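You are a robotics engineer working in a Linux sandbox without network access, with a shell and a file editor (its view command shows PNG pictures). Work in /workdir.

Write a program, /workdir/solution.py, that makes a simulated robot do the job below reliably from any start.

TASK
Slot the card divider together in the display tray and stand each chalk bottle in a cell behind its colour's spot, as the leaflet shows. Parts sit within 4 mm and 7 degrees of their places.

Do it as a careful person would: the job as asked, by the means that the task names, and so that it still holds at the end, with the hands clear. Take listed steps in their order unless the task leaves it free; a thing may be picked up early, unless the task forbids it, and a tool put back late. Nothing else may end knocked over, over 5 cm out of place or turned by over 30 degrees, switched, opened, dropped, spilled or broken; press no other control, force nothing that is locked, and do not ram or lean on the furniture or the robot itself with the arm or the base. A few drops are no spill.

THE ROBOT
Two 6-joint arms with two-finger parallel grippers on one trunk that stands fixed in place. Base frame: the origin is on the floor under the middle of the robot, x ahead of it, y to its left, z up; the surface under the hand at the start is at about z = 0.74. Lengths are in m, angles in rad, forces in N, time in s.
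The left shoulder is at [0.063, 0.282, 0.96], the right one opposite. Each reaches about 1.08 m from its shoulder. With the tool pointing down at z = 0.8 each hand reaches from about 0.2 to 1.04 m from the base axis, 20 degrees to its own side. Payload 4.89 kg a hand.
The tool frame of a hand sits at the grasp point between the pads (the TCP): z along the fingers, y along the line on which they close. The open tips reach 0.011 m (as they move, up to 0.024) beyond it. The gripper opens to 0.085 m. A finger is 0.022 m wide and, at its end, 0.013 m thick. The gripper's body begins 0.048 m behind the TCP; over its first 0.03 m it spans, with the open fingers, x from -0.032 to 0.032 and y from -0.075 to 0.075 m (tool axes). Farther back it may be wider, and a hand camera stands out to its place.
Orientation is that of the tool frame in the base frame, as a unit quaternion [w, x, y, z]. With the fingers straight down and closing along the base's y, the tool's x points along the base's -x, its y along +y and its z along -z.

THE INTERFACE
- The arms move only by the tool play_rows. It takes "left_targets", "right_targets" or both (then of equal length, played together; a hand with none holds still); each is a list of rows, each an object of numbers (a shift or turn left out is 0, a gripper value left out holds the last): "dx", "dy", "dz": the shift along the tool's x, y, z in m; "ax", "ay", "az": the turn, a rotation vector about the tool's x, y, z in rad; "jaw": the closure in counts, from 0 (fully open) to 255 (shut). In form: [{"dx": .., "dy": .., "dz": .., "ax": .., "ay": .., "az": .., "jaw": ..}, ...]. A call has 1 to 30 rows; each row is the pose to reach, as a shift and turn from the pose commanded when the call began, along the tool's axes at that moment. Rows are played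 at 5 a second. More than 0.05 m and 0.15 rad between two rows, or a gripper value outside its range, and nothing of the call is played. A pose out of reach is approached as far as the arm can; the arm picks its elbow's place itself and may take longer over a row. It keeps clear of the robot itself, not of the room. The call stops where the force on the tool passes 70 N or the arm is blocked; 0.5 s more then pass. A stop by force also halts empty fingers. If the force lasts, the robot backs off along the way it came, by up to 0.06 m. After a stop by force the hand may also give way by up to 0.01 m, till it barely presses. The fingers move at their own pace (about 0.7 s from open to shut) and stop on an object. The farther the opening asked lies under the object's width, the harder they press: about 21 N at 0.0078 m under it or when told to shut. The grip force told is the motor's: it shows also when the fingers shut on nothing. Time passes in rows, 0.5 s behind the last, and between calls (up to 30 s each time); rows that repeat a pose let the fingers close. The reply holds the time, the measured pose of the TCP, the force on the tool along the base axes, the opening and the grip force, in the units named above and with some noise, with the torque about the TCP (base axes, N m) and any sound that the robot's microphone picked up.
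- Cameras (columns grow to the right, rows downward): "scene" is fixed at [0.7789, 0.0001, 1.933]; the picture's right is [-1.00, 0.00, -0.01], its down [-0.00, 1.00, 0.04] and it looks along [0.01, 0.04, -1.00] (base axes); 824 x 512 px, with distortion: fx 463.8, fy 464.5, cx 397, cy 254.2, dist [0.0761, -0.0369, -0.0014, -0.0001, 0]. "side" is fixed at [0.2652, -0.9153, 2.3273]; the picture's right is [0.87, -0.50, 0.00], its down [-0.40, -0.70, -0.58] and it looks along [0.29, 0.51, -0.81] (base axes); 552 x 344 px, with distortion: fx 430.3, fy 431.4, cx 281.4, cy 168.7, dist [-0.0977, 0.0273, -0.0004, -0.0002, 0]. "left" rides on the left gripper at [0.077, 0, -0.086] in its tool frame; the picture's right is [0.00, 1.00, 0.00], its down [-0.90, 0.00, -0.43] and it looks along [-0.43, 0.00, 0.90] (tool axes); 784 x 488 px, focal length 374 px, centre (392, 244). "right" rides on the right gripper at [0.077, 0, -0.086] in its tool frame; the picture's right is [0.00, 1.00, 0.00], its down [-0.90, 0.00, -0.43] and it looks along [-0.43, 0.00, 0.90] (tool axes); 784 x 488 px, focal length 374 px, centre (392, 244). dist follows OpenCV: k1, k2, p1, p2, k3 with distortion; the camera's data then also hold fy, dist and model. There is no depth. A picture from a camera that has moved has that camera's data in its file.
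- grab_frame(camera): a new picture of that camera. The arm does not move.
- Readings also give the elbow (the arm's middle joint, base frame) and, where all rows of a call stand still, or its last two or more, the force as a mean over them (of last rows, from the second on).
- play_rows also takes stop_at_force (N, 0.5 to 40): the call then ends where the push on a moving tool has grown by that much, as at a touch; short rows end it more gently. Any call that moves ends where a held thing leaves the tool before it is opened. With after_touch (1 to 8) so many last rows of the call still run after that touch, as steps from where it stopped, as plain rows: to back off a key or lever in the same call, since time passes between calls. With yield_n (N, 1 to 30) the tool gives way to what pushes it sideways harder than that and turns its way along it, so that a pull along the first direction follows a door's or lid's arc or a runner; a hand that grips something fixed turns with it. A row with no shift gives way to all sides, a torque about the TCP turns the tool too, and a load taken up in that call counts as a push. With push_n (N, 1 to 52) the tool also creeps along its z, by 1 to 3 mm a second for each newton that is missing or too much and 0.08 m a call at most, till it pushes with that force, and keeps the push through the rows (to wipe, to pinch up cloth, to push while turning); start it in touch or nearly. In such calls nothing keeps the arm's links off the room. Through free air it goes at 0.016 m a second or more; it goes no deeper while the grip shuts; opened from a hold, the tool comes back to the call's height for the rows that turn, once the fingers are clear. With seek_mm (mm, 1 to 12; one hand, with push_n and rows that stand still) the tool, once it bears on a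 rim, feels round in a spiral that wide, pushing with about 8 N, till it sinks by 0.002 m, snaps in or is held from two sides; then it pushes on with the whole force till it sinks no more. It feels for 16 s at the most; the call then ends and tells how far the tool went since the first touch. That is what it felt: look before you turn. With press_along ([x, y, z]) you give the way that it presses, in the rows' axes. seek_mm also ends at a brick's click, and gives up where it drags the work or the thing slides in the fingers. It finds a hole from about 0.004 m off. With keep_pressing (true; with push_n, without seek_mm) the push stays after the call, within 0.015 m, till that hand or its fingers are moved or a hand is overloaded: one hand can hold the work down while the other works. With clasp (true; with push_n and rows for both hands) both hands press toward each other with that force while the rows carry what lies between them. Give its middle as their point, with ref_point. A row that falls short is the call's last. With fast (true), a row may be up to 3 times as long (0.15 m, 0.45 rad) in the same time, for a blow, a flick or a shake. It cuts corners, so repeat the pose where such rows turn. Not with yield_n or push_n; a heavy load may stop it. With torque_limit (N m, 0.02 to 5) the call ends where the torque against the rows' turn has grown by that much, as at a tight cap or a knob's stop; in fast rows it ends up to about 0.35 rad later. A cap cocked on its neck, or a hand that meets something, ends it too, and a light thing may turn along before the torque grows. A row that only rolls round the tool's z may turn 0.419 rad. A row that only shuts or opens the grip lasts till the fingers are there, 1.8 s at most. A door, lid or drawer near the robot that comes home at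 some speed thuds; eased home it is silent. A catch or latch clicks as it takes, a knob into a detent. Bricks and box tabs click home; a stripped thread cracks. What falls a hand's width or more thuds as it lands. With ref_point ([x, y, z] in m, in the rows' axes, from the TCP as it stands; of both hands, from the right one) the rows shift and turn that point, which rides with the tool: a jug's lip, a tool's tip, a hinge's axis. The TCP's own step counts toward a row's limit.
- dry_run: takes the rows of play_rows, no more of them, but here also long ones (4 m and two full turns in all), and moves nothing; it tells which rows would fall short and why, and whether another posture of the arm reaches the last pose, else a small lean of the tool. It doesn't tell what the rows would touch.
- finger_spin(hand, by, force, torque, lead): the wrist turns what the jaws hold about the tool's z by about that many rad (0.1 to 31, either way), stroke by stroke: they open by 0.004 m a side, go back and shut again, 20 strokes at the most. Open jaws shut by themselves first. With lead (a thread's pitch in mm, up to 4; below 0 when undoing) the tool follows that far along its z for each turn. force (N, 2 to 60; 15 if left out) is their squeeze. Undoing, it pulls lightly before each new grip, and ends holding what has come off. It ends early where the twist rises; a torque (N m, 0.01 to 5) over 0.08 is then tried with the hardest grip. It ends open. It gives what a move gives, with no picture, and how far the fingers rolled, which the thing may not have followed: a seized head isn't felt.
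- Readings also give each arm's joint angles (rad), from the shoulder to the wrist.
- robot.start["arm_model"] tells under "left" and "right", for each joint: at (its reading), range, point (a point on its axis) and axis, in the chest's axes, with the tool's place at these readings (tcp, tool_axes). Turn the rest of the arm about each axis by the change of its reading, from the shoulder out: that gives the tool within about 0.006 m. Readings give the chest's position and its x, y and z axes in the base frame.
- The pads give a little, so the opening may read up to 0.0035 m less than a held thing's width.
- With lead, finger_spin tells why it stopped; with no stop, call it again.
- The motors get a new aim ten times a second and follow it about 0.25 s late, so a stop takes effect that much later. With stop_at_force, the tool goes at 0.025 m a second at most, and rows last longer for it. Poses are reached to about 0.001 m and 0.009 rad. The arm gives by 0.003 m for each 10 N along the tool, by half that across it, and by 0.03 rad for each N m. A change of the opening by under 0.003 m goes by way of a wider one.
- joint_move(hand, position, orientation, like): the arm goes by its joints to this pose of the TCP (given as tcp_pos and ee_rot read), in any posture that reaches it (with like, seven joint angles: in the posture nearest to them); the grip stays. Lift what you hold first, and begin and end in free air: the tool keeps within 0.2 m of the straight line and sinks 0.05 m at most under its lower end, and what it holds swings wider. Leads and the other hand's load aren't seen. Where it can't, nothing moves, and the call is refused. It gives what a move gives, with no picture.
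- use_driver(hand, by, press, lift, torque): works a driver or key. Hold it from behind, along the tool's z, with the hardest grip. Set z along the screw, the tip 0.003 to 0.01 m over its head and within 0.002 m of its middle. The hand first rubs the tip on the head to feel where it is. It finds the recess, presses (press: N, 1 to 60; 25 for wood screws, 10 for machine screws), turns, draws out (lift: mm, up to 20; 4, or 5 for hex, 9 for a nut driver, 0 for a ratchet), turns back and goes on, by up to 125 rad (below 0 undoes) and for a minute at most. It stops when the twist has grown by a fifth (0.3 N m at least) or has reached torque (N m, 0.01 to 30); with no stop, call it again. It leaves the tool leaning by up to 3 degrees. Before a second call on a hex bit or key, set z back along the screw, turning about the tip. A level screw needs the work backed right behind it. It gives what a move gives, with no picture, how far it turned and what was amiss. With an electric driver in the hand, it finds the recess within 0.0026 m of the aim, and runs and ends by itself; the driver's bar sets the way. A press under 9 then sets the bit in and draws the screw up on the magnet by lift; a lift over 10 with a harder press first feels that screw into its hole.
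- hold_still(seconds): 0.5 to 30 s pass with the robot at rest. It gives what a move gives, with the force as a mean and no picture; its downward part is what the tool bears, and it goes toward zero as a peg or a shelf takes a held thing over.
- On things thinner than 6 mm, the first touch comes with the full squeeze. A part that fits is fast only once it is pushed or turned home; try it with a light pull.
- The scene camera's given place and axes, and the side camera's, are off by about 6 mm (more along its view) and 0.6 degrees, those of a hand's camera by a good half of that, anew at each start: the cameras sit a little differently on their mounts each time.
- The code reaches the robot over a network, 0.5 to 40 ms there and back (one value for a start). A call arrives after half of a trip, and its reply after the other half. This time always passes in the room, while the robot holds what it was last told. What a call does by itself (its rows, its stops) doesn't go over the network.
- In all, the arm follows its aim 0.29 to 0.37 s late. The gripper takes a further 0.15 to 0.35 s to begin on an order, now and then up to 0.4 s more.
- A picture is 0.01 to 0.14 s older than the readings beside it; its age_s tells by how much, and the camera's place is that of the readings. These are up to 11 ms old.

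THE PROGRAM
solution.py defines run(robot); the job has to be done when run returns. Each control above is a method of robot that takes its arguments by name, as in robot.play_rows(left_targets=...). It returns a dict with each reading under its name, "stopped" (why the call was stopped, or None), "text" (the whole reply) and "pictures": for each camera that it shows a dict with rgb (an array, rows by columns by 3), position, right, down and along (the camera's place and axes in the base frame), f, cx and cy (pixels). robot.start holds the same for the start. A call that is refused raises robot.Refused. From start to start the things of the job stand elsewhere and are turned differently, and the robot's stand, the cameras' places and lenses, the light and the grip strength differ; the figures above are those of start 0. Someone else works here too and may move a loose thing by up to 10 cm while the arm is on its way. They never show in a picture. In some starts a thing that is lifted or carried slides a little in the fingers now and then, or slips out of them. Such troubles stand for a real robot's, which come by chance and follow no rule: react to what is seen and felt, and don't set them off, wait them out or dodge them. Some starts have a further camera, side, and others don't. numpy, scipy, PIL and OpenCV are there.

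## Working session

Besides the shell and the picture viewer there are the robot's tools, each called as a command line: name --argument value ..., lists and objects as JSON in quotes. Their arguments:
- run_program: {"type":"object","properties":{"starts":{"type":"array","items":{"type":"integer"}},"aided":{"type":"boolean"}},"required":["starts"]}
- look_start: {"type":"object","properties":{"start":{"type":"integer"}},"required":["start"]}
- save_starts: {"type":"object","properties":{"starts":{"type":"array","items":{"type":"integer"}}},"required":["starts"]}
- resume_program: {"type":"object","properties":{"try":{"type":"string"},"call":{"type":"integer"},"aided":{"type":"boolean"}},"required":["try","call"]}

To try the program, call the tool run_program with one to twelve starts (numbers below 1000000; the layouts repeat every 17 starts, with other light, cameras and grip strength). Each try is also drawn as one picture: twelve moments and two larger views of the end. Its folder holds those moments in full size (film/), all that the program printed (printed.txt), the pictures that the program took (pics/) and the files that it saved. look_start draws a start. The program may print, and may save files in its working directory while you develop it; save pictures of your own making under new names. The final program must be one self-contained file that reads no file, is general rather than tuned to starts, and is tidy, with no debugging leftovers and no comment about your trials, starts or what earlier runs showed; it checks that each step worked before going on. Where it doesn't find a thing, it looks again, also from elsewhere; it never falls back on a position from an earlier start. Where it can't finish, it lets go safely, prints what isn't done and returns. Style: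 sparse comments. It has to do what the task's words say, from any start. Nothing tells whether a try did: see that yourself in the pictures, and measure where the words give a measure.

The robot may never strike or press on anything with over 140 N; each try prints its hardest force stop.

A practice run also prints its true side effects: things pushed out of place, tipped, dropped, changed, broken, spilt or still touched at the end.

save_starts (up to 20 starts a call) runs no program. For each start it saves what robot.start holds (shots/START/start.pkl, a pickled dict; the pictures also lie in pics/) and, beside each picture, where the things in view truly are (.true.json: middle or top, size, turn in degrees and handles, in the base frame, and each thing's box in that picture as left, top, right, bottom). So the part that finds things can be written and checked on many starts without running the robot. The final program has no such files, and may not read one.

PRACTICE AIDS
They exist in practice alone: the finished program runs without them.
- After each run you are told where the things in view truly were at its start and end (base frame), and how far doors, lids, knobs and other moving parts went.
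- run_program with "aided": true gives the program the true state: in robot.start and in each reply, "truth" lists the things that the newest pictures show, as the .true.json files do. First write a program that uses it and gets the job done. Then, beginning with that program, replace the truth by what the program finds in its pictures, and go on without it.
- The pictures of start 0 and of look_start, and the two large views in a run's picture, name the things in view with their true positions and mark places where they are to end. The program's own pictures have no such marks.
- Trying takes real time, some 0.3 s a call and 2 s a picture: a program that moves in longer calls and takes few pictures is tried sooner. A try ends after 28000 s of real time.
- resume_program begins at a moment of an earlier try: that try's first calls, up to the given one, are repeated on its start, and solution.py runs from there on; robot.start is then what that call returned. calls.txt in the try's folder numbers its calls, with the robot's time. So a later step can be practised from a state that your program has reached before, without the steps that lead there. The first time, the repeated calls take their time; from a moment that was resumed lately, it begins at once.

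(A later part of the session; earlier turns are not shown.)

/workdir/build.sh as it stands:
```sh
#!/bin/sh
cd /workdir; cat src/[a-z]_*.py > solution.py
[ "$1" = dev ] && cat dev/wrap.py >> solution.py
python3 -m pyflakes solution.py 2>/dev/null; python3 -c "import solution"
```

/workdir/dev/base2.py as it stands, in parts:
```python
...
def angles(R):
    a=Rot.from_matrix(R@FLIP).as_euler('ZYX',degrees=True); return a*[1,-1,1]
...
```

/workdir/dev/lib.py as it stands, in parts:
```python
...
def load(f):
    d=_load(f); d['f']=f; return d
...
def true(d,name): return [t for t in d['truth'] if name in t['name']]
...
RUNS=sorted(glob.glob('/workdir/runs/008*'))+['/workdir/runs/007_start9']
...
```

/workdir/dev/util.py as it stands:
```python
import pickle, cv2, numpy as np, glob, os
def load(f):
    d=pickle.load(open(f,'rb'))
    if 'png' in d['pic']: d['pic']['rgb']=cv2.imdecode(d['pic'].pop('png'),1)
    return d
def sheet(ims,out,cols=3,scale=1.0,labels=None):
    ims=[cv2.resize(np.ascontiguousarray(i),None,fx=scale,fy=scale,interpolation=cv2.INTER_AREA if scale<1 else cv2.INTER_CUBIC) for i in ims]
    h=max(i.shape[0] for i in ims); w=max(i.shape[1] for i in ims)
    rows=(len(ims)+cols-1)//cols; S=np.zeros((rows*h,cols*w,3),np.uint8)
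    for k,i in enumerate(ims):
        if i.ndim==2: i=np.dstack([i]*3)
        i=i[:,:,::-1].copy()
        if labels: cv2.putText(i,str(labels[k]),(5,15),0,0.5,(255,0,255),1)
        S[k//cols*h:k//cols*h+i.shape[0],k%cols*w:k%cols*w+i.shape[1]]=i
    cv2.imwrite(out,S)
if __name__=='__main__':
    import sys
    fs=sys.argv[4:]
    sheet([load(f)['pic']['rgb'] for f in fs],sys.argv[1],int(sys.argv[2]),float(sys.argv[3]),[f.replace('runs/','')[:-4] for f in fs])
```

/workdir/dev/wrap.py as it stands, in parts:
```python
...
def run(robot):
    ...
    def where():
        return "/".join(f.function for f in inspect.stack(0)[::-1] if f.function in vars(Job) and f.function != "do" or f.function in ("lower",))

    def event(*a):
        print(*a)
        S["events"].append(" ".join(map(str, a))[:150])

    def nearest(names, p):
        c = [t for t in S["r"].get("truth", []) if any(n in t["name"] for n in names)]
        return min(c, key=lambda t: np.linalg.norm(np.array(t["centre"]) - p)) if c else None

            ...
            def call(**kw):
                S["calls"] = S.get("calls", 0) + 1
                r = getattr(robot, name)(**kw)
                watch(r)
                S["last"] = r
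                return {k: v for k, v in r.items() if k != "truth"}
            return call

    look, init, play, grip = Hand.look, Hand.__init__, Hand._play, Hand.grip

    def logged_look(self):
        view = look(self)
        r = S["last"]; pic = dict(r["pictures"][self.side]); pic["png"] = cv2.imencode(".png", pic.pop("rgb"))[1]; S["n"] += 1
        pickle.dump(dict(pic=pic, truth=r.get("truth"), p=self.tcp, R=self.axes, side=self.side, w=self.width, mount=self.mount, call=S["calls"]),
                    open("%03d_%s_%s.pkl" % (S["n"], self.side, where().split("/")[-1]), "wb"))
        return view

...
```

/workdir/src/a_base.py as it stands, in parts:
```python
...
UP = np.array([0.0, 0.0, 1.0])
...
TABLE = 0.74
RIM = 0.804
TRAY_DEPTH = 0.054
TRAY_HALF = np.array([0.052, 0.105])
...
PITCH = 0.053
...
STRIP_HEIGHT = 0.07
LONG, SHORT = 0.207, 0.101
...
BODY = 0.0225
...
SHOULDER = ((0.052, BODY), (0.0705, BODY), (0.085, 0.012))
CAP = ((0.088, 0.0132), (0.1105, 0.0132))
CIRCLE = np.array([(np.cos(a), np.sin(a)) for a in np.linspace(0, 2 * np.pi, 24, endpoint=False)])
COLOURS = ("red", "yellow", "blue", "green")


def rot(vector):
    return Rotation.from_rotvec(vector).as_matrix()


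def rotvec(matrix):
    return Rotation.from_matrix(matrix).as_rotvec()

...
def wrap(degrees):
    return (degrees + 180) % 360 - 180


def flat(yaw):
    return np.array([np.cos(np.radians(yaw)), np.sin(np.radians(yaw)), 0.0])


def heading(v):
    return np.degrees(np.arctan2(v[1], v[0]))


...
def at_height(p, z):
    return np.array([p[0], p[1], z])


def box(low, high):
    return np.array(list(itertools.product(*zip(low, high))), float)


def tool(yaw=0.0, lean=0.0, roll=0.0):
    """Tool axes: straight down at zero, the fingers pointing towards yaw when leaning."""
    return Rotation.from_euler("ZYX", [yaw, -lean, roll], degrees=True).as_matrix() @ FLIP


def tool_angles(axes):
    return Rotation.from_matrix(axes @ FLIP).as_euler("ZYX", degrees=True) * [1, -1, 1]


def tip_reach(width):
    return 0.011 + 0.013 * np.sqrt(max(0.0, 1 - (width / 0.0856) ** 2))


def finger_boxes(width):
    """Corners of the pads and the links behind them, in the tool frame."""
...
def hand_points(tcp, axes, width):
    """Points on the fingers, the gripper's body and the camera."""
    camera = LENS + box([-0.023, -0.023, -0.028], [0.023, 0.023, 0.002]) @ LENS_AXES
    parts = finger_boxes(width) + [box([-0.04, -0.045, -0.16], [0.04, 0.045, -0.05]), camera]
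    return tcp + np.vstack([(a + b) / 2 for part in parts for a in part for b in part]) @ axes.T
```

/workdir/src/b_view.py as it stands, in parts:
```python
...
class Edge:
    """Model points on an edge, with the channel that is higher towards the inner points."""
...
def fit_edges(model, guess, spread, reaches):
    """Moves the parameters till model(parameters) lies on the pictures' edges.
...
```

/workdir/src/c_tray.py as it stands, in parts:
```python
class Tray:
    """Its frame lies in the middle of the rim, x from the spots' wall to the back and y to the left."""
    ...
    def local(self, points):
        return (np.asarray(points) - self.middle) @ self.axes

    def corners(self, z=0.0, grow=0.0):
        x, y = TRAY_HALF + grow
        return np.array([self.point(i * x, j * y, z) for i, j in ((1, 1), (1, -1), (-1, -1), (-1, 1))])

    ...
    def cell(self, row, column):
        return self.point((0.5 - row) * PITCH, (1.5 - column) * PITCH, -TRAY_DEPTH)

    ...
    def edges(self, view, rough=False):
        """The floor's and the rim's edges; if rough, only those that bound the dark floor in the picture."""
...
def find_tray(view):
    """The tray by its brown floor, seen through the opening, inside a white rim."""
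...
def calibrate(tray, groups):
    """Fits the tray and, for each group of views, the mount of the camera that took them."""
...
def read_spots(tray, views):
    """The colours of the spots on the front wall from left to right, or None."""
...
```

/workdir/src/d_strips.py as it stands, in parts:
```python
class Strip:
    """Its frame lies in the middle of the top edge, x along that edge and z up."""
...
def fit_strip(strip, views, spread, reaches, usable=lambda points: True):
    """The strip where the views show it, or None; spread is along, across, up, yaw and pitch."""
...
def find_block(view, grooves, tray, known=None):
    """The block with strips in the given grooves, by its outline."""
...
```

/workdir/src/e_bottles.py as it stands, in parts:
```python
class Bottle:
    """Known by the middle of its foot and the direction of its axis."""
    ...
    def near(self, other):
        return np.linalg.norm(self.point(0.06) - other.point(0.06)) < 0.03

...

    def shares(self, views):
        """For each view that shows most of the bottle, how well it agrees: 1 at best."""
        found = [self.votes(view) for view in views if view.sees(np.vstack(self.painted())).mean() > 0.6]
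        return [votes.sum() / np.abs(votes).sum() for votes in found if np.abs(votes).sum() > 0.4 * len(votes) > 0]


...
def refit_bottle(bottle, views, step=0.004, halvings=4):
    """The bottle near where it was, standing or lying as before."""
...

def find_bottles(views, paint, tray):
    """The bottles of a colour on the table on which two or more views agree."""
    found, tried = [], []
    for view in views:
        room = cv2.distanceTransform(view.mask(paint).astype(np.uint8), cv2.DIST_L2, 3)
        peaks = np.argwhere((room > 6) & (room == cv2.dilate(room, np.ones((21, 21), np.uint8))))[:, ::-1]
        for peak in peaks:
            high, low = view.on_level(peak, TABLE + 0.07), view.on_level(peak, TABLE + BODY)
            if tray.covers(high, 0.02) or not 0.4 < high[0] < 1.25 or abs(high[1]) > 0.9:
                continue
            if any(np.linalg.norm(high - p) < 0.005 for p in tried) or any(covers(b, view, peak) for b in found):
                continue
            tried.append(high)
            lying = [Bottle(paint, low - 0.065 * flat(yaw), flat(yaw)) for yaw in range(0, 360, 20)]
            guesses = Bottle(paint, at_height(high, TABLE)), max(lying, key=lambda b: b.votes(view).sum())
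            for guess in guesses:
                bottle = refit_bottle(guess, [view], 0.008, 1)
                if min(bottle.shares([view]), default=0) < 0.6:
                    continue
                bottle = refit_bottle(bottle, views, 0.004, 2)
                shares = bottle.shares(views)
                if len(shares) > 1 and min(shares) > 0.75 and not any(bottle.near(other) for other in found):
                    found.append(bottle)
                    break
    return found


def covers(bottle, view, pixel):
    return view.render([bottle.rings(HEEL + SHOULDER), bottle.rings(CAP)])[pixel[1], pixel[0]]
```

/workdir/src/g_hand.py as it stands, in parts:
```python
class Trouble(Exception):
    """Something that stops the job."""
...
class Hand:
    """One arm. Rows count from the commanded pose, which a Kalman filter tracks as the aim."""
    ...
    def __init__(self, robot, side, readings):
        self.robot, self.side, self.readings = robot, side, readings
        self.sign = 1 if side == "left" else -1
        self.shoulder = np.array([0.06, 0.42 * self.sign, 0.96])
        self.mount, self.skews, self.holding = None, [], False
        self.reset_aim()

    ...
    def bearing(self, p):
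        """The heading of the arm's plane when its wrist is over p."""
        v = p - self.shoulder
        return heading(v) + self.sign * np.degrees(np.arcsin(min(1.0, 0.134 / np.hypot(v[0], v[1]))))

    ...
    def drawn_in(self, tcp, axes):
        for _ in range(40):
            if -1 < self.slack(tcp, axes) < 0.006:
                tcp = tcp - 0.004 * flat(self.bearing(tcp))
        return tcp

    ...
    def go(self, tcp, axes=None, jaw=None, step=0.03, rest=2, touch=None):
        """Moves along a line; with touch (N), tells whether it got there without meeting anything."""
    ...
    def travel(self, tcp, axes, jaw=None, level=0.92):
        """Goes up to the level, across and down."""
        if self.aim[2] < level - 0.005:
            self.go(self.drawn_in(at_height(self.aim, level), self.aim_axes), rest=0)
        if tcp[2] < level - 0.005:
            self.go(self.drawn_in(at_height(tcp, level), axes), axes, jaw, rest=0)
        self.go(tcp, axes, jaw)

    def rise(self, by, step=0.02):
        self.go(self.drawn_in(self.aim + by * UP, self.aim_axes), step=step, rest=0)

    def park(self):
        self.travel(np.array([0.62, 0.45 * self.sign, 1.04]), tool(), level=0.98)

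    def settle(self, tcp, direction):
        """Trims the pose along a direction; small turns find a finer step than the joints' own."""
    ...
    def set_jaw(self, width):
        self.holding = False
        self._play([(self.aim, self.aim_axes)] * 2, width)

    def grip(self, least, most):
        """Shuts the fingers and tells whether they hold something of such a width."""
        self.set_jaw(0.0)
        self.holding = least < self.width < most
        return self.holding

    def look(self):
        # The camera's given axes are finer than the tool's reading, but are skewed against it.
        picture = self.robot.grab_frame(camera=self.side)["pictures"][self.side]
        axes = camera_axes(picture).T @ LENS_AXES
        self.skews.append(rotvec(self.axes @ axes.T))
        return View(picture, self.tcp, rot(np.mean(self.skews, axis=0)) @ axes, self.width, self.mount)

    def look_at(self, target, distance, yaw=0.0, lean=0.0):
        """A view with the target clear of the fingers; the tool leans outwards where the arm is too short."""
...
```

```bash
cd /workdir; sed -n '/fill_cell/,$p' runs/009_start13/log.txt | cut -c1-200 | head -24; python3 - <<'EOF'
import sys; sys.path.insert(0,'dev')
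from lib import *
for r in RUNS+['/workdir/runs/009_start13']:
    f=glob.glob(f'{r}/*final*')+glob.glob(f'{r}/*check_cells*')
    if not f: continue
    d=load(f[0]); T=np.array(true(load(glob.glob(f'{r}/004*')[0]),'tray')[0]['centre']); tray=Tray(*T[:2])
    C=np.array([tray.cell(i,j) for i in (0,1) for j in range(4)])
    print(r[14:],np.round([np.linalg.norm((C-t['centre'])[:,:2],axis=1).min()*1000 for t in true(d,'bottle')],1))
EOF
```

```text
call 155 fill_cell/take_bottle grip True 0.0267
grip 342.8 red chalk bottle 0.0267 29.7 [-18.   0.  -0.] [-0.7  0.4 54.9]
call 158 feel fill_cell aim [0.7657 0.0286 0.8558] thing ([0.766, 0.029, 0.906], 55.0, 0, [0.85, 0.961]) tcp [0.765  0.0285 0.9611]
STOP 359.7 fill_cell/feel_down stopped in row 28 (right hand): the force on the t L [0.6207, 0.4493, 1.041] R [0.7663, 0.0296, 0.8608]
   felt True calls 1 above 0.0050 [-0.8, 0.3, -0.1]
call 167 fill_cell/take_bottle grip True 0.0268
grip 375.2 yellow chalk bottle 0.0268 29.6 [ 4.  0. -0.] [-0.5 -0.3 54.5]
call 170 feel fill_cell aim [ 0.7666 -0.0243  0.8555] thing ([0.767, -0.024, 0.906], -37.0, 0, [0.85, 0.962]) tcp [ 0.7665 -0.0234  0.9608]
STOP 389.4 fill_cell/feel_down stopped in row 28 (right hand): the force on the t L [0.6207, 0.4493, 1.041] R [0.7662, -0.0251, 0.8604]
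   felt True calls 1 above 0.0049 [-0.6, 0.1, 0.8]
MOVED 390.9 fill_cell yellow chalk bottle [0.766, -0.025, 0.806] [0.763, -0.021, 0.805] -37.0 -37.0 0 R [0.7662, -0.0251, 0.8604] L [0.6207, 0.4493, 1.041]
call 179 fill_cell/take_bottle grip True 0.0266
grip 404.4 blue chalk bottle 0.0266 30.0 [2. 0. 0.] [-0.1  0.7 53.8]
call 182 feel fill_cell aim [ 0.766  -0.0774  0.8547] thing ([0.765, -0.077, 0.905], 98.0, 0, [0.849, 0.961]) tcp [ 0.7655 -0.0776  0.9592]
STOP 417.9 fill_cell/feel_down stopped in row 28 (right hand): the force on the t L [0.6207, 0.4493, 1.041] R [0.7667, -0.0778, 0.8596]
   felt True calls 1 above 0.0049 [0.8, -0.3, 0.9]
call 192 fill_cell/take_bottle grip True 0.0267
grip 434.1 green chalk bottle 0.0267 30.1 [-3.  0.  0.] [ 0.5 -0.5 54.5]
call 195 feel fill_cell aim [ 0.767  -0.1291  0.8555] thing ([0.766, -0.13, 0.905], -56.0, 0, [0.85, 0.961]) tcp [ 0.7663 -0.1293  0.9603]
STOP 448.2 fill_cell/feel_down stopped in row 28 (right hand): the force on the t L [0.6207, 0.4493, 1.041] R [0.7662, -0.1297, 0.8606]
   felt True calls 1 above 0.0051 [-0.5, 0.1, 0.8]
call 204 fill_cell/take_bottle grip True 0.0269
grip 464.9 red chalk bottle 0.0269 29.2 [-14.  -0.   0.] [-0.1 -0.8 52.2]
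call 207 feel fill_cell aim [0.713  0.0289 0.853 ] thing ([0.714, 0.027, 0.906], -167.0, 1, [0.85, 0.962]) tcp [0.7137 0.0278 0.9585]
008_start10 [0.7 1.6 0.7 0.7 0.7 0.7 1.6 1.6]
008_start11 [0.7 0.7 0.7 1.6 1.6 0.7 0.7 0.7]
008_start12 [0.7 2.9 1.6 0.7 1.6 0.7 0.7 1.6]
008_start15 [1.6 0.7 0.7 0.7 0.7 0.7 1.6 0.7]
008_start2 [1.6 1.6 0.7 0.7 1.6 1.6 0.7 2.5]
008_start3 [1.6 1.6 0.7 1.6 0.7 2.1 0.7 0.7]
008_start4 [0.7 0.7 0.7 0.7 0.7 0.7 1.6 0.7]
008_start5 [0.7 2.1 1.6 0.7 0.7 0.7 0.7 0.7]
008_start7 [  0.7 350.6   0.7   1.6   1.6   1.6   0.7   0.7]
007_start9 [1.6 0.7 0.7 1.6 0.7 1.6 0.7 0.7]
009_start13 [1.6 0.7 4.3 6.  2.1 1.6 2.1 2.5]
```

```bash
cd /workdir; sed -n '168,174p' runs/009_start13/calls.txt | cut -c1-200; cat > solution.py <<'EOF'
import numpy as np
def run(robot):
    def show(tag, r):
        t=[t for t in r['truth'] if 'yellow' in t['name'] and t['centre'][1]>-0.1]
        print(tag, r['clock'], [(x['centre'],x['tilt']) for x in t], r['right_tcp_pos'], r['right_force'], r['right_moment'], r['right_grip_width'], r['right_gripper_force'])
    show('start', robot.start)
    show('hold', robot.play_rows(right_targets=[{}]*3))
    for w in (0.0235,0.027,0.0305,0.034,0.038):
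        show(w, robot.play_rows(right_targets=[{'jaw':255*(1-w/0.0855)}]*2))
    show('up', robot.play_rows(right_targets=[{'dz':-0.02},{'dz':-0.04},{'dz':-0.06}]))
EOF
```

```text
168 377.8 s play_rows
169 381.6 s play_rows
170 383.0 s play_rows
171 389.4 s play_rows
172 390.9 s play_rows
173 392.6 s play_rows
174 396.9 s play_rows
```

resume_program --try "runs/009_start13" --call 171 --aided true

```text
start 13: the program ran to its end; ended at 399 s after 7 calls; force stops 0; side effects: none; picture: runs/010_start13/film.png
truly, at the start (base frame, m): long divider strip middle [0.853, 0.284, 0.783], turned -91.0 degrees; short divider strip middle [0.688, 0.287, 0.783], turned -91.0 degrees; short divider strip middle [0.743, 0.286, 0.783], turned -91.0 degrees; short divider strip middle [0.798, 0.285, 0.783], turned -91.0 degrees; red chalk bottle middle [0.829, -0.468, 0.795], turned 155.0 degrees; red chalk bottle middle [0.65, -0.475, 0.795], turned 14.0 degrees; yellow chalk bottle middle [0.641, -0.237, 0.795], turned -82.0 degrees; yellow chalk bottle middle [0.893, -0.29, 0.795], turned -135.0 degrees; blue chalk bottle middle [0.733, -0.265, 0.795], turned 54.0 degrees; blue chalk bottle middle [0.757, -0.385, 0.795], turned 82.0 degrees; green chalk bottle middle [0.881, -0.193, 0.795], turned 12.0 degrees; green chalk bottle middle [0.638, -0.313, 0.795], turned -101.0 degrees; grooved block middle [0.771, 0.286, 0.752], turned -91.0 degrees; display tray middle [0.74, -0.05, 0.775], turned -90.0 degrees
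truly, at the end (base frame, m): long divider strip middle [0.742, -0.051, 0.785], turned -90.0 degrees; short divider strip middle [0.742, 0.002, 0.785], turned 0.0 degrees; short divider strip middle [0.742, -0.051, 0.785], turned -1.0 degrees; short divider strip middle [0.742, -0.103, 0.785], turned -1.0 degrees; red chalk bottle middle [0.829, -0.468, 0.795], turned 155.0 degrees; red chalk bottle middle [0.768, 0.029, 0.805], turned 55.0 degrees; yellow chalk bottle middle [0.767, -0.027, 0.805], turned -35.0 degrees; yellow chalk bottle middle [0.893, -0.29, 0.795], turned -135.0 degrees; blue chalk bottle middle [0.733, -0.265, 0.795], turned 54.0 degrees; blue chalk bottle middle [0.757, -0.385, 0.795], turned 82.0 degrees; green chalk bottle middle [0.881, -0.193, 0.795], turned 12.0 degrees; green chalk bottle middle [0.638, -0.313, 0.795], turned -101.0 degrees; display tray middle [0.741, -0.051, 0.775], turned -90.0 degrees; leaflet middle [1.028, -0.023, 0.873], turned -89.0 degrees; grooved block middle [0.771, 0.286, 0.752], turned -91.0 degrees
start 389.1 [([0.767, -0.028, 0.806], 1)] [0.7688, -0.0258, 0.858] [0.3, -0.3, 0.4] [0.01, -0.01, 0.01] 0.0265 29.7
hold 390.3 [([0.767, -0.028, 0.806], 1)] [0.7688, -0.0258, 0.858] [-0.3, 0.5, -0.7] [0.03, -0.02, 0.03] 0.0265 30.3
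0.0235 391.4 [([0.767, -0.028, 0.806], 1)] [0.7688, -0.0258, 0.858] [0.7, 0.3, 0.0] [0.0, 0.01, -0.01] 0.0265 9.8
0.027 393.1 [([0.767, -0.027, 0.806], 0)] [0.7687, -0.0258, 0.858] [-0.7, 0.8, -0.1] [0.04, 0.03, 0.0] 0.0273 0.1
0.0305 394.1 [([0.767, -0.027, 0.805], 0)] [0.7687, -0.0258, 0.858] [-0.3, -0.2, 0.4] [-0.02, -0.01, -0.01] 0.0302 0.1
0.034 395.8 [([0.767, -0.027, 0.805], 0)] [0.7687, -0.0258, 0.858] [-0.3, -0.2, 0.1] [-0.02, 0.0, -0.02] 0.034 0.1
0.038 397.5 [([0.767, -0.027, 0.805], 0)] [0.7687, -0.0258, 0.858] [-0.4, 0.5, 0.0] [0.03, 0.0, 0.0] 0.0382 0.0
up 398.7 [([0.767, -0.027, 0.805], 0)] [0.768, -0.0255, 0.9181] [0.4, 0.4, -0.4] [-0.01, 0.01, -0.01] 0.0382 0.1
```

```bash
cd /workdir; python3 - <<'EOF'
s=open('src/e_bottles.py').read()
s=s.replace('''    def shares(self''','''    def edges(self, view):
        """The far arcs of an upright bottle's cap and shoulder, which show above the divider."""
        away = heading(self.foot - view.place)
        outward = np.array([flat(away + angle) for angle in range(-100, 101, 8)])
        return [Edge(view, self.point(height) + radius * outward, np.cross(outward, UP), self.point(height), self.paint)
                for height, radius in (CAP[1], SHOULDER[1])]

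    def shares(self''')
s=s.replace('''def find_bottles(''','''def bottle_in_cell(bottle, views):
    """The bottle as it stands in the tray near there, or None."""
    rough = refit_bottle(bottle, views, 0.002, 1)
    if min(rough.shares(views), default=0) < 0.35 or not rough.near(bottle):
        return None
    x, errors, _ = fit_edges(lambda at: [e for view in views for e in Bottle(bottle.paint, at).edges(view)],
                             rough.foot, [0.003, 0.003, 0.0001], (6, 4, 2))
    return Bottle(bottle.paint, x) if errors.max() < 0.001 else None


def find_bottles(''')
open('src/e_bottles.py','w').write(s)

s=open('src/a_base.py').read()
s=s.replace('''    parts = finger_boxes(width) + [box([-0.04, -0.045, -0.16], [0.04, 0.045, -0.05]), camera]
    return tcp + np.vstack([(a + b) / 2 for part in parts for a in part for b in part]) @ axes.T
''','''    parts = np.array(finger_boxes(width)[:-1] + [camera, box([-0.036, -0.04, -0.15], [0.036, 0.04, -0.05]),
                                                 box([-0.05, -0.05, -0.3], [0.05, 0.05, -0.15])])
    return tcp + (BLEND @ parts).reshape(-1, 3) @ axes.T
''').replace('''the gripper's body and the camera."""''','''the camera, the gripper's body and the wrist."""''')
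s=s.replace('''def tool(yaw''','''BLEND = np.array([np.kron(np.kron([1 - i, i], [1 - j, j]), [1 - k, k])
                  for i, j, k in itertools.product((0, 0.5, 1), repeat=3)])


def tool(yaw''')
open('src/a_base.py','w').write(s)

s=open('src/g_hand.py').read()
s=s.replace('''        self.holding = least < self.width < most
        return self.holding
''','''        self.holding, self.source = least < self.width < most, (self.aim, self.aim_axes)
        return self.holding

    def release(self, width):
        """Eases the squeeze first, so that the thing isn't flicked aside."""
        if self.width > 0.01:
            self.set_jaw(self.width - 0.002)
        self.set_jaw(width)

    def put_back(self):
        """Sets the held thing down where it was taken."""
        tcp, axes = self.source
        self.travel(tcp + 0.04 * UP, axes, level=CARRY)
        self.go(tcp - 0.004 * UP, step=0.004, touch=4)
        self.release(self.width + 0.014)
        self.rise(0.07)
''').replace('''        self.mount, self.skews, self.holding = None, [], False
''','''        self.mount, self.skews = None, []
        self.holding, self.source = False, None
''')
open('src/g_hand.py','w').write(s)
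s=open('src/a_base.py').read()
s=s.replace('COLOURS = ("red", "yellow", "blue", "green")\n','''COLOURS = ("red", "yellow", "blue", "green")

# Grasps are planned for a point on the pads, this far beyond the TCP.
PAD = 0.012
STRIP_BITE = 0.009
CAP_BITE = 0.099
BODY_BITE = 0.058
CARRY = 0.99
''')
s=s.replace('''def tip_reach(''','''def tcp_for(point, axes):
    return point - PAD * axes[:, 2]


def tip_reach(''')
open('src/a_base.py','w').write(s)
EOF
cat > src/h_job.py <<'EOF'


class Job:
    def __init__(self, robot):
        readings = dict(robot.start)
        self.left, self.right = Hand(robot, "left", readings), Hand(robot, "right", readings)
        self.tray = self.spots = self.block = None
        self.grooves, self.divider, self.slotted = [0, 1, 2, 3], {}, []
        self.bottles, self.cells, self.vacated = [], {}, []

    def do(self):
        self.left.park()
        self.measure_tray()
        self.set_long_strip()
        for slot in (1, 0, -1):
            self.set_short_strip(slot)
        self.true_up_divider()
        self.left.park()
        for row in (0, 1):
            self.fill_row(row)
        self.check_cells()

    def undone(self):
        strips = [f"{4 - len(self.slotted)} of the 4 strips"] if len(self.slotted) < 4 else []
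        return strips + ([f"{8 - len(self.cells)} of the 8 bottles"] if len(self.cells) < 8 else [])

    def clear_hands(self):
        for hand in (self.left, self.right):
            try:
                if hand.holding and np.linalg.norm(hand.aim - hand.source[0]) > 0.01:
                    hand.put_back()
                elif hand.holding or hand.aim[2] < 0.88:
                    hand.release(min(hand.width + 0.014, 0.085))
                hand.park()
            except (Trouble, Lost, hand.robot.Refused):
                print(f"The {hand.side} hand could not be taken clear.")

    def feel_down(self, hand, tcp, enough, nudges, force=5):
        """Lowers the tool to tcp, and tries beside it (mm) while it meets something more than enough above."""
        for nudge in nudges:
            goal = tcp + self.tray.axes @ [*nudge, 0] / 1000
            if np.any(nudge):
                hand.go(at_height(goal, hand.aim[2] + 0.004), step=0.003, rest=1)
            if hand.go(goal, step=0.004, touch=force) or hand.tcp[2] < tcp[2] + enough:
                return True
        return False

    # The tray

    def measure_tray(self):
        for target in ((0.8, -0.1), (0.8, 0.08), (0.8, -0.28), (0.95, -0.05), (0.65, -0.05)):
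            tray = find_tray(self.right.look_at(np.array([*target, RIM]), 0.34))
            if tray:
                break
        else:
            raise Trouble("the tray was not found")
        groups = []
        for hand in (self.right, self.left):
            views = []
            for extra in (0.0, 0.04):
                poses = ((0, 12, 0.22, 0.08), (0, 12, 0.22, -0.08), (70 * hand.sign, -10, 0.26, 0),
                         (-60 * hand.sign, -10, 0.26, 0), (-115 * hand.sign, -15, 0.26, 0))
                views += [hand.look_at(tray.point(0, aside), distance + extra, yaw, lean)
                          for yaw, lean, distance, aside in poses]
                fitted = calibrate(tray, [views])
                if fitted:
                    break
            else:
                raise Trouble(f"the {hand.side} camera could not be matched to the tray")
            tray = fitted
            groups.append(views)
            hand.park()
        self.tray = calibrate(tray, groups) or tray
        self.right.mount, self.left.mount = (views[0].mount for views in groups)
        self.spots = read_spots(self.tray, sum(groups, []))
        if not self.spots:
            self.spots = read_spots(self.tray, [self.left.look_at(self.tray.point(-0.055, 0, -0.03), 0.24, 0, 35)])
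        if not self.spots:
            raise Trouble("the colour spots could not be read")

    # The divider

    def seat(self, slot):
        """The place of the short strip in a slot (1, 0, -1 from the left), or of the long strip (None)."""
        top = self.tray.point(0, (slot or 0) * PITCH, STRIP_HEIGHT - TRAY_DEPTH)
        return Strip(LONG, *top, self.tray.yaw - 90) if slot is None else Strip(SHORT, *top, self.tray.yaw)

    def search_block(self):
        for target in ((0.82, 0.3), (0.8, 0.48), (0.9, 0.15), (0.7, 0.2), (0.97, 0.4)):
            self.block = find_block(self.left.look_at(np.array([*target, TABLE]), 0.42), self.grooves, self.tray)
            if self.block:
                return
        raise Trouble("the block with the strips was not found")

    def block_unmoved(self, view, leeway):
        before, self.block = self.block, find_block(view, self.grooves, self.tray, self.block)
        return self.block and np.abs(self.block.corners() - before.corners()).max() < leeway

    def strip_grasp(self, strip, seat, leans):
        """The tool's angles that suit both the strip's place in the block and its seat."""
        def cost(angles):
            axes, later = tool(*angles), tool(seat.yaw, angles[1])
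            tcp = tcp_for(strip.point(0, 0, -STRIP_BITE), axes)
            slack = min(self.left.slack(tcp, axes), self.left.slack(tcp + 0.08 * UP, axes),
                        self.left.slack(tcp_for(seat.top + 0.08 * UP, later), later))
            return angles[1] + 3 * abs(angles[2]) + 20000 * max(0.0, 0.014 - slack)

        return min(itertools.product((strip.yaw, strip.yaw + 180), leans, (0, -3, 3, -6, 6, -9, 9)), key=cost)

    def take_strip(self, seat, leans):
        """Lifts the next strip from the block; gives the tool's pose that would put it in its seat."""
        hand, groove = self.left, self.grooves[0]
        for _ in range(6):
            if not self.block:
                self.search_block()
            face = hand.look_at(self.block.strip(groove).top, 0.15 if groove else 0.19, self.block.yaw, 5)
            if not self.block_unmoved(face, 0.02):
                continue
            usual = self.block.strip(groove)
            strip = fit_strip(usual, [face], [0.006, 0.006, 0.001, 2, 1], (26, 14, 8, 4, 3))
            if not strip:
                self.block = None
                continue
            # A strip that leans in its groove is gripped over the groove, so that the fingers right it.
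            aside = (strip.top - usual.top) @ usual.axes[:, 1]
            yaw, lean, roll = self.strip_grasp(strip, seat, leans)
            axes = tool(yaw, lean, roll)
            tcp = tcp_for(strip.point(0, np.clip(aside, -0.0015, 0.0015) - aside, -STRIP_BITE), axes)
            hand.travel(hand.drawn_in(tcp + 0.06 * UP, axes), axes, 0.032)
            edge_on = hand.look()
            if not self.block_unmoved(edge_on, 0.006):
                continue
            strip = fit_strip(strip, [face, edge_on], [0.002, 0.002, 0.001, 1, 2], (6, 4, 3)) or strip
            if hand.go(tcp, step=0.006, touch=5):
                offset = (strip.top - hand.tcp) @ hand.axes * [1, 0, 1]
                later = tool(seat.yaw, tool_angles(hand.axes)[1] - strip.pitch * np.cos(np.radians(yaw - strip.yaw)))
                if hand.grip(0.0012, 0.006):
                    hand.rise(0.085)
                    return seat.top - later @ offset, later
            hand.set_jaw(0.03)
        raise Trouble("no strip could be taken from the block")

    def carry_strip(self, seat, leans, lower):
        """Takes a strip to its seat and lowers it there, beginning anew if it slips away or jams."""
        for _ in range(4):
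            try:
                tcp, axes = self.take_strip(seat, leans)
                self.left.travel(tcp + self.tray.axes @ [0, 0.07, 0.09], axes, level=0.915)
                self.left.go(tcp + 0.082 * UP)
                if lower(tcp):
                    self.grooves.pop(0)
                    return
                self.left.put_back()
            except Lost:
                self.left.rise(0.04)
        raise Trouble("a strip could not be brought to its place")

    def set_long_strip(self):
        left, right, seat = self.left, self.right, self.seat(None)
        nudges = [(0, y) for y in (0, 2, -2, 4, -4, 6, -6)]
        self.carry_strip(seat, (20, 25, 30), lambda tcp: self.feel_down(left, tcp - 0.004 * UP, 0.028, nudges, 4))
        left.source = left.aim, left.aim_axes
        # It can't stand alone, so the right hand holds it until a short strip crosses it.
        axes = tool(self.tray.yaw + 90)
        tcp = tcp_for(seat.point(0.085, 0, -0.01), axes)
        right.travel(tcp + 0.07 * UP, axes, 0.022)
        if not right.go(tcp, step=0.006, touch=5):
            raise Trouble("the long strip is not where it was set down")
        right.settle(tcp, self.tray.axes[:, 0])
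        right.set_jaw(0.007)
        left.set_jaw(0.016)
        if not right.grip(0.0012, 0.006):
            raise Trouble("the right hand missed the long strip")
        left.rise(0.06)
        self.slotted.append(None)

    def see_divider(self, slots, views):
        """The strips of these slots as they stand; None for one that doesn't show."""
        def clear_of_hand(points):
            return np.linalg.norm(points - self.right.tcp, axis=1) > 0.04

        for slot in slots:
            self.divider[slot] = fit_strip(self.divider.get(slot) or self.seat(slot), views,
                                           [0.002, 0.003, 0.0005 * len(views) ** 2, 3, 0.5], (16, 8, 4, 3), clear_of_hand)
        return [self.divider[slot] for slot in slots]

    def set_short_strip(self, slot):
        left, right, seat = self.left, self.right, self.seat(slot)
        for yaw, aside in ((0, 0.03), (-25, 0.05), (20, 0.06)):
            long, = self.see_divider([None], [left.look_at(seat.point(0, aside), 0.17, yaw, 5)])
            if long:
                break
        else:
            raise Trouble("the long strip doesn't stand in the tray")
        shift = np.clip((long.point(-slot * PITCH) - seat.top) @ self.tray.axes, -0.002, 0.002)
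        seat = Strip(SHORT, *(seat.top + self.tray.axes @ (shift * [0.5, 1, 0])), seat.yaw)

        def lower(tcp):
            nudges = [(0, 0), (1.5, 0), (-1.5, 0), (0, 1.5), (0, -1.5), (3, 0), (-3, 0), (4.5, 0), (-4.5, 0)]
            if not self.feel_down(left, tcp + 0.048 * UP, 0.002, nudges):
                return False
            if right.holding:
                right.set_jaw(0.006)
            return self.feel_down(left, at_height(left.aim, tcp[2] + 0.024), 0.003, nudges[:7], 7)

        self.carry_strip(seat, (0, 10, 15, 20, 25, 30), lower)
        left.set_jaw(0.012)
        left.rise(0.03)
        if not self.press(seat.top):
            raise Trouble("a short strip would not go down in its slot")
        self.slotted.append(slot)
        if slot == 1:
            right.set_jaw(0.018)
            right.rise(0.06)
            right.park()

    def press(self, point):
        """Pushes the divider down there with the shut fingertips; tells whether it is flush."""
        hand = self.left
        hand.set_jaw(0.0)
        tcp = point - tip_reach(0) * hand.aim_axes[:, 2] + 0.011 * abs(hand.aim_axes[2, 0]) * UP
        hand.go(at_height(tcp, hand.aim[2]), rest=0)
        for force in (5, 10, 18):
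            hand.go(tcp - 0.006 * UP, step=0.003, touch=force)
            flush = hand.tcp[2] < tcp[2] + 0.0015
            hand.rise(0.06 if flush else 0.004)
            if flush:
                return True
        return False

    def true_up_divider(self):
        """Measures the divider; pinches a strip that stands askew into line and presses one that stands high."""
        hand, slots, middle = self.left, [None, 1, 0, -1], self.seat(None).top
        for attempt in range(4):
            views = [hand.look_at(middle, 0.22, 10 * attempt, 5), hand.look_at(middle, 0.24, -60, -5)]
            strips = self.see_divider(slots, views)
            if not all(strips):
                continue
            faults = []
            for seat, strip in zip(map(self.seat, slots), strips):
                for along in (0.024 - seat.length / 2, seat.length / 2 - 0.024):
                    _, aside, high = (strip.point(along) - seat.point(along)) @ seat.axes
                    if abs(aside) > 0.0028 or high > 0.0025 or abs(wrap(strip.yaw - seat.yaw)) > 4:
                        faults.append((seat, along, high))
            if not faults:
                return
            for seat, along, high in faults:
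                point = seat.point(along, 0, -0.002)
                axes = next((a for a in (tool(seat.yaw, lean) for lean in (0, 10, 20))
                             if hand.slack(point + 0.07 * UP, a) > 0.012), tool(seat.yaw, 30))
                hand.travel(tcp_for(point, axes) + 0.06 * UP, axes, 0.02)
                if hand.go(tcp_for(point, axes), step=0.005, touch=5):
                    hand.set_jaw(0.0)
                    hand.set_jaw(0.012)
                hand.rise(0.04)
                if high > 0.0025:
                    self.press(seat.point(along))
        raise Trouble("the divider doesn't sit true in the tray")

    # The bottles

    def survey_bottles(self, wide=False):
        targets = [(0.72, -0.22), (0.72, -0.48), (0.93, -0.48), (0.93, -0.22)]
        if wide:
            targets += [(0.85, 0.0), (0.62, -0.05), (0.6, -0.35), (0.75, -0.68), (1.02, -0.35)]
        views = [self.right.look_at(np.array([x, y, TABLE + 0.07]), 0.38, 0, 30 * max(0.0, x - 0.72)) for x, y in targets]
        self.bottles = [bottle for paint in COLOURS for bottle in find_bottles(views, paint, self.tray)]

    def strain(self, point, axes, width, bottle, lift):
        """A cost for gripping the point so: for being near the end of the reach and for crowding other things."""
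        hand, tcp = self.right, tcp_for(point, axes)
        slack = min(hand.slack(tcp, axes), hand.slack(tcp + lift * UP, axes) + 0.005)
        points = hand_points(tcp, axes, width)
        over_tray = np.all(np.abs(self.tray.local(points)[:, :2]) < TRAY_HALF + 0.012, axis=1)
        room = [(points[:, 2] - np.where(over_tray, self.seat(None).top[2], TABLE - 0.006)).min()]
        room += [other.distance(points) for other in self.bottles + list(self.cells.values()) if other is not bottle]
        return 8000 * max(0.0, 0.015 - slack) + 3000 * max(0.0, 0.01 - min(room))

    def best_turn(self, point, lean, width, bottle, lift, swings=range(-90, 91, 15)):
        """The least strain at this lean, and the tool's axes for it."""
        options = [(swing, tool(self.right.bearing(point) + swing, lean)) for swing in swings]
        return min(((0.1 * abs(swing) + self.strain(point, axes, width, bottle, lift), axes) for swing, axes in options),
                   key=lambda option: option[0])

    def cap_grasp(self, bottle, foot):
        """The tool's axes for taking the bottle by its cap and for standing it on foot."""
        plans = [(lean, self.best_turn(bottle.point(CAP_BITE), lean, 0.048, bottle, 0.14),
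                  self.best_turn(foot + CAP_BITE * UP, lean, 0.038, bottle, 0.12))
                 for lean in (0, 10, 15, 20, 25, 30, 35, 40)]
        _, taking, setting = min(plans, key=lambda plan: plan[0] + plan[1][0] + plan[2][0])
        return taking[1], setting[1]

    def take_bottle(self, bottle, foot):
        """Grips the bottle if it is still about there; gives the tool's pose that would stand it on foot."""
        hand = self.right
        for _ in range(3):
            axes, later = self.cap_grasp(bottle, foot)
            hand.travel(hand.drawn_in(tcp_for(bottle.point(CAP_BITE), axes) + 0.06 * UP, axes), axes, 0.085, 0.93)
            if self.tray.covers(bottle.foot):
                break
            view = hand.look()
            seen = refit_bottle(bottle, [view])
            if min(seen.shares([view]), default=0) < 0.85:
                return None
            moved, bottle.foot = np.linalg.norm(seen.foot - bottle.foot), seen.foot
            if moved < 0.01:
                break
        tcp = tcp_for(bottle.point(CAP_BITE), axes)
        hand.go(tcp + 0.045 * UP, jaw=0.04 if self.tray.covers(bottle.foot) else 0.048)
        if hand.go(tcp, step=0.006, touch=4):
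            offset = (bottle.foot - hand.tcp) @ hand.axes * [1, 0, 1]
            if hand.grip(0.022, 0.031):
                return foot - later @ offset, later
        hand.set_jaw(0.044)
        return None

    def cell_floor(self, row, column):
        """The middle of a cell between the walls and the strips as they stand."""
        middle = self.tray.cell(row, column)
        for slot in (None, 2 - column, 1 - column):
            if slot in self.divider:
                strip, seat = self.divider[slot], self.seat(slot)
                along, across = (middle - seat.top) @ seat.axes[:, 0], seat.axes[:, 1]
                middle = middle + 0.4 * ((strip.point(along) - seat.point(along)) @ across) * across
        return middle

    def inspect_cell(self, cell, views):
        """Notes the bottle that stands in the cell, if any; tells whether it stands in the middle."""
        middle = self.tray.cell(*cell)
        self.cells.pop(cell, None)
        bottle = bottle_in_cell(Bottle(self.spots[cell[1]], middle), views)
        if bottle and np.linalg.norm(bottle.foot - middle) < 0.012:
            self.cells[cell] = bottle
        return cell in self.cells and np.linalg.norm(bottle.foot - middle) < 0.0028

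    def stand_in_cell(self, bottle, cell):
        """One try at it, from the table or from elsewhere in the cell; tells whether it stands in the middle."""
        hand, foot = self.right, self.cell_floor(*cell)
        try:
            pose = self.take_bottle(bottle, foot)
            if not pose:
                self.bottles = []
                return False
            tcp, axes = pose
            if bottle in self.bottles:
                hand.rise(CARRY - hand.aim[2], 0.025)
                hand.go(hand.drawn_in(at_height(tcp, CARRY), axes), axes)
                hand.go(tcp + 0.1 * UP)
            else:
                hand.go(tcp + 0.005 * UP, axes, step=0.002)
            nudges = [(0, 0)] + [r * flat(yaw)[:2] for r in (2.5, 5) for yaw in (0, 180, 90, 270)]
            if not self.feel_down(hand, tcp - 0.005 * UP, 0.035, nudges, 4):
                hand.put_back()
                return False
            hand.release(0.038)
            hand.rise(0.045)
            hand.go(hand.drawn_in(tcp + 0.075 * UP, axes), jaw=0.06)
            if bottle in self.bottles:
                self.bottles.remove(bottle)
                self.vacated.append(bottle.foot)
            if self.inspect_cell(cell, [hand.look()]) or cell in self.cells:
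                return np.linalg.norm(self.cells[cell].foot - self.tray.cell(*cell)) < 0.0028
        except Lost:
            self.vacated.append(at_height(bottle.foot, TABLE))
        self.bottles = []
        return self.inspect_cell(cell, [hand.look_at(foot + 0.1 * UP, 0.18)])

    def fill_row(self, row):
        """Standing bottles go first, which leaves more room for righting a fallen one."""
        todo, surveys = [(row, column) for column in range(4)], 0
        for _ in range(24):
            options = [(cell, self.cells[cell]) for cell in todo if cell in self.cells]
            options = options or [(cell, b) for cell in todo for b in self.bottles if b.paint == self.spots[cell[1]]]
            if options:
                cell, bottle = min(options, key=lambda o: (not o[1].standing, o[1].foot[0]))
                surveys = 0
                if not bottle.standing:
                    self.right_bottle(bottle)
                elif self.stand_in_cell(bottle, cell):
                    todo.remove(cell)
            elif surveys < 3:
                self.survey_bottles(wide=surveys > 0)
                surveys += 1
            else:
                raise Trouble(f"no {self.spots[todo[0][1]]} bottle was found")
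            if not todo:
                return
        raise Trouble("a bottle could not be brought to its cell")

    def right_bottle(self, bottle):
        """Stands a fallen bottle up on a free place, or first lays it there so that the arm can."""
        hand = self.right
        self.bottles.remove(bottle)
        views = [hand.look_at(bottle.point(0.055), 0.24, hand.bearing(bottle.foot) + swing) for swing in (0, -30)]
        bottle = refit_bottle(bottle, views)
        if min(bottle.shares(views), default=0) < 0.8:
            self.bottles = []
            return
        point, yaw = bottle.point(BODY_BITE), heading(bottle.axis)
        plans = []
        for tilt, side, roll in itertools.product((55, 50, 45, 40, 20, 0, -15), (1, -1), range(-30, 31, 10)):
            axes = rot(np.radians(roll) * bottle.axis) @ tool(yaw + 90 - 90 * side, -side * tilt)
            cost = self.strain(point, axes, 0.064, bottle, 0.1) + 0.4 * abs(roll) + (55 - tilt) / 3 + 25 * (tilt < 40)
            plans.append((cost, tilt, side, axes))
        cost, tilt, side, axes = min(plans, key=lambda plan: plan[0])
        if cost > 120:
            raise Trouble(f"a fallen {bottle.paint} bottle is out of reach")
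        upright, lean = tilt >= 40, side * (90 - tilt) if tilt >= 40 else -side * tilt
        places = []
        for place in self.vacated + [at_height(point, TABLE)]:
            goal = place + (BODY_BITE if upright else BODY) * UP
            strain, later = self.best_turn(goal, lean, 0.064, bottle, 0.1,
                                           range(-150, 151, 15) if upright else [-45 - 90 * side])
            crowd = min([np.linalg.norm(place - b.point(0.05)) for b in self.bottles + list(self.cells.values())] + [0.16])
            places.append((strain + 1000 * (0.16 - crowd) + 200 * np.linalg.norm(place[:2] - (0.74, -0.36)), goal, later))
        _, goal, later = min(places, key=lambda option: option[0])
        tcp = tcp_for(point, axes)
        hand.travel(hand.drawn_in(tcp + 0.08 * UP, axes), axes, 0.064, 0.96)
        try:
            if hand.go(tcp, step=0.005, touch=4) and hand.grip(0.038, 0.05):
                hand.travel(tcp_for(goal, later) + 0.03 * UP, later, level=0.95)
                hand.go(tcp_for(goal, later) - 0.008 * UP, step=0.003, touch=3)
            hand.release(0.066)
            hand.go(hand.aim - 0.05 * hand.aim_axes[:, 2] + 0.02 * UP, step=0.015, rest=0)
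        except Lost:
            pass
        self.bottles = []

    def check_cells(self):
        hand = self.right
        for column in range(4):
            target = (self.tray.cell(0, column) + self.tray.cell(1, column)) / 2 + 0.1 * UP
            view = hand.look_at(target, 0.17, 0, -10)
            for cell in ((0, column), (1, column)):
                if not self.inspect_cell(cell, [view]):
                    if not any(cell in self.cells and self.stand_in_cell(self.cells[cell], cell) for _ in range(2)):
                        raise Trouble(f"a {self.spots[column]} bottle doesn't stand in the middle of its cell")


def run(robot):
    job = Job(robot)
    try:
        job.do()
        print("The divider is built and all bottles stand in their cells.")
    except (Trouble, Lost, robot.Refused) as trouble:
        print(f"Not finished: {trouble}. Still to place: {' and '.join(job.undone()) or 'nothing'}.")
    job.clear_hands()
EOF
python3 - <<'EOF'
s=open('/workdir/dev/wrap.py').read()
s=s.replace('''    Hand.look, Hand.__init__,''','''    inspect_, see_ = Job.inspect_cell, Job.see_divider

    def logged_inspect(self, cell, views):
        ok = inspect_(self, cell, views)
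        m = self.tray.cell(*cell); t = nearest(["bottle"], m + 0.055 * UP); b = self.cells.get(cell)
        print("CELL", cell, ok, "seen", b and np.round((b.foot - m)[:2] * 1000, 1), "true", t and (np.round((t["centre"] - m)[:2] * 1000, 1), t["tilt"]), where())
        if not ok:
            event("OFFCELL", cell, b and np.round((b.foot - m)[:2] * 1000, 1))
        return ok

    def logged_see(self, slots, views):
        strips = see_(self, slots, views)
        for slot, q in zip(slots, strips):
            seat = self.seat(slot); t = nearest(["long" if slot is None else "short"], seat.top)
            print("STRIP", slot, q and np.round(np.r_[(q.top - seat.top) * 1000, q.yaw, q.pitch, q.agreeing], 1), "true", t and (np.round((t["centre"] - seat.top + 0.035 * UP) * 1000, 1), t["yaw"], t["tilt"]))
        return strips

    Job.inspect_cell, Job.see_divider = logged_inspect, logged_see
    Hand.look, Hand.__init__,''')
open('/workdir/dev/wrap.py','w').write(s)
EOF
./build.sh dev; wc solution.py
```

```text
 1381  7769 66489 solution.py
```

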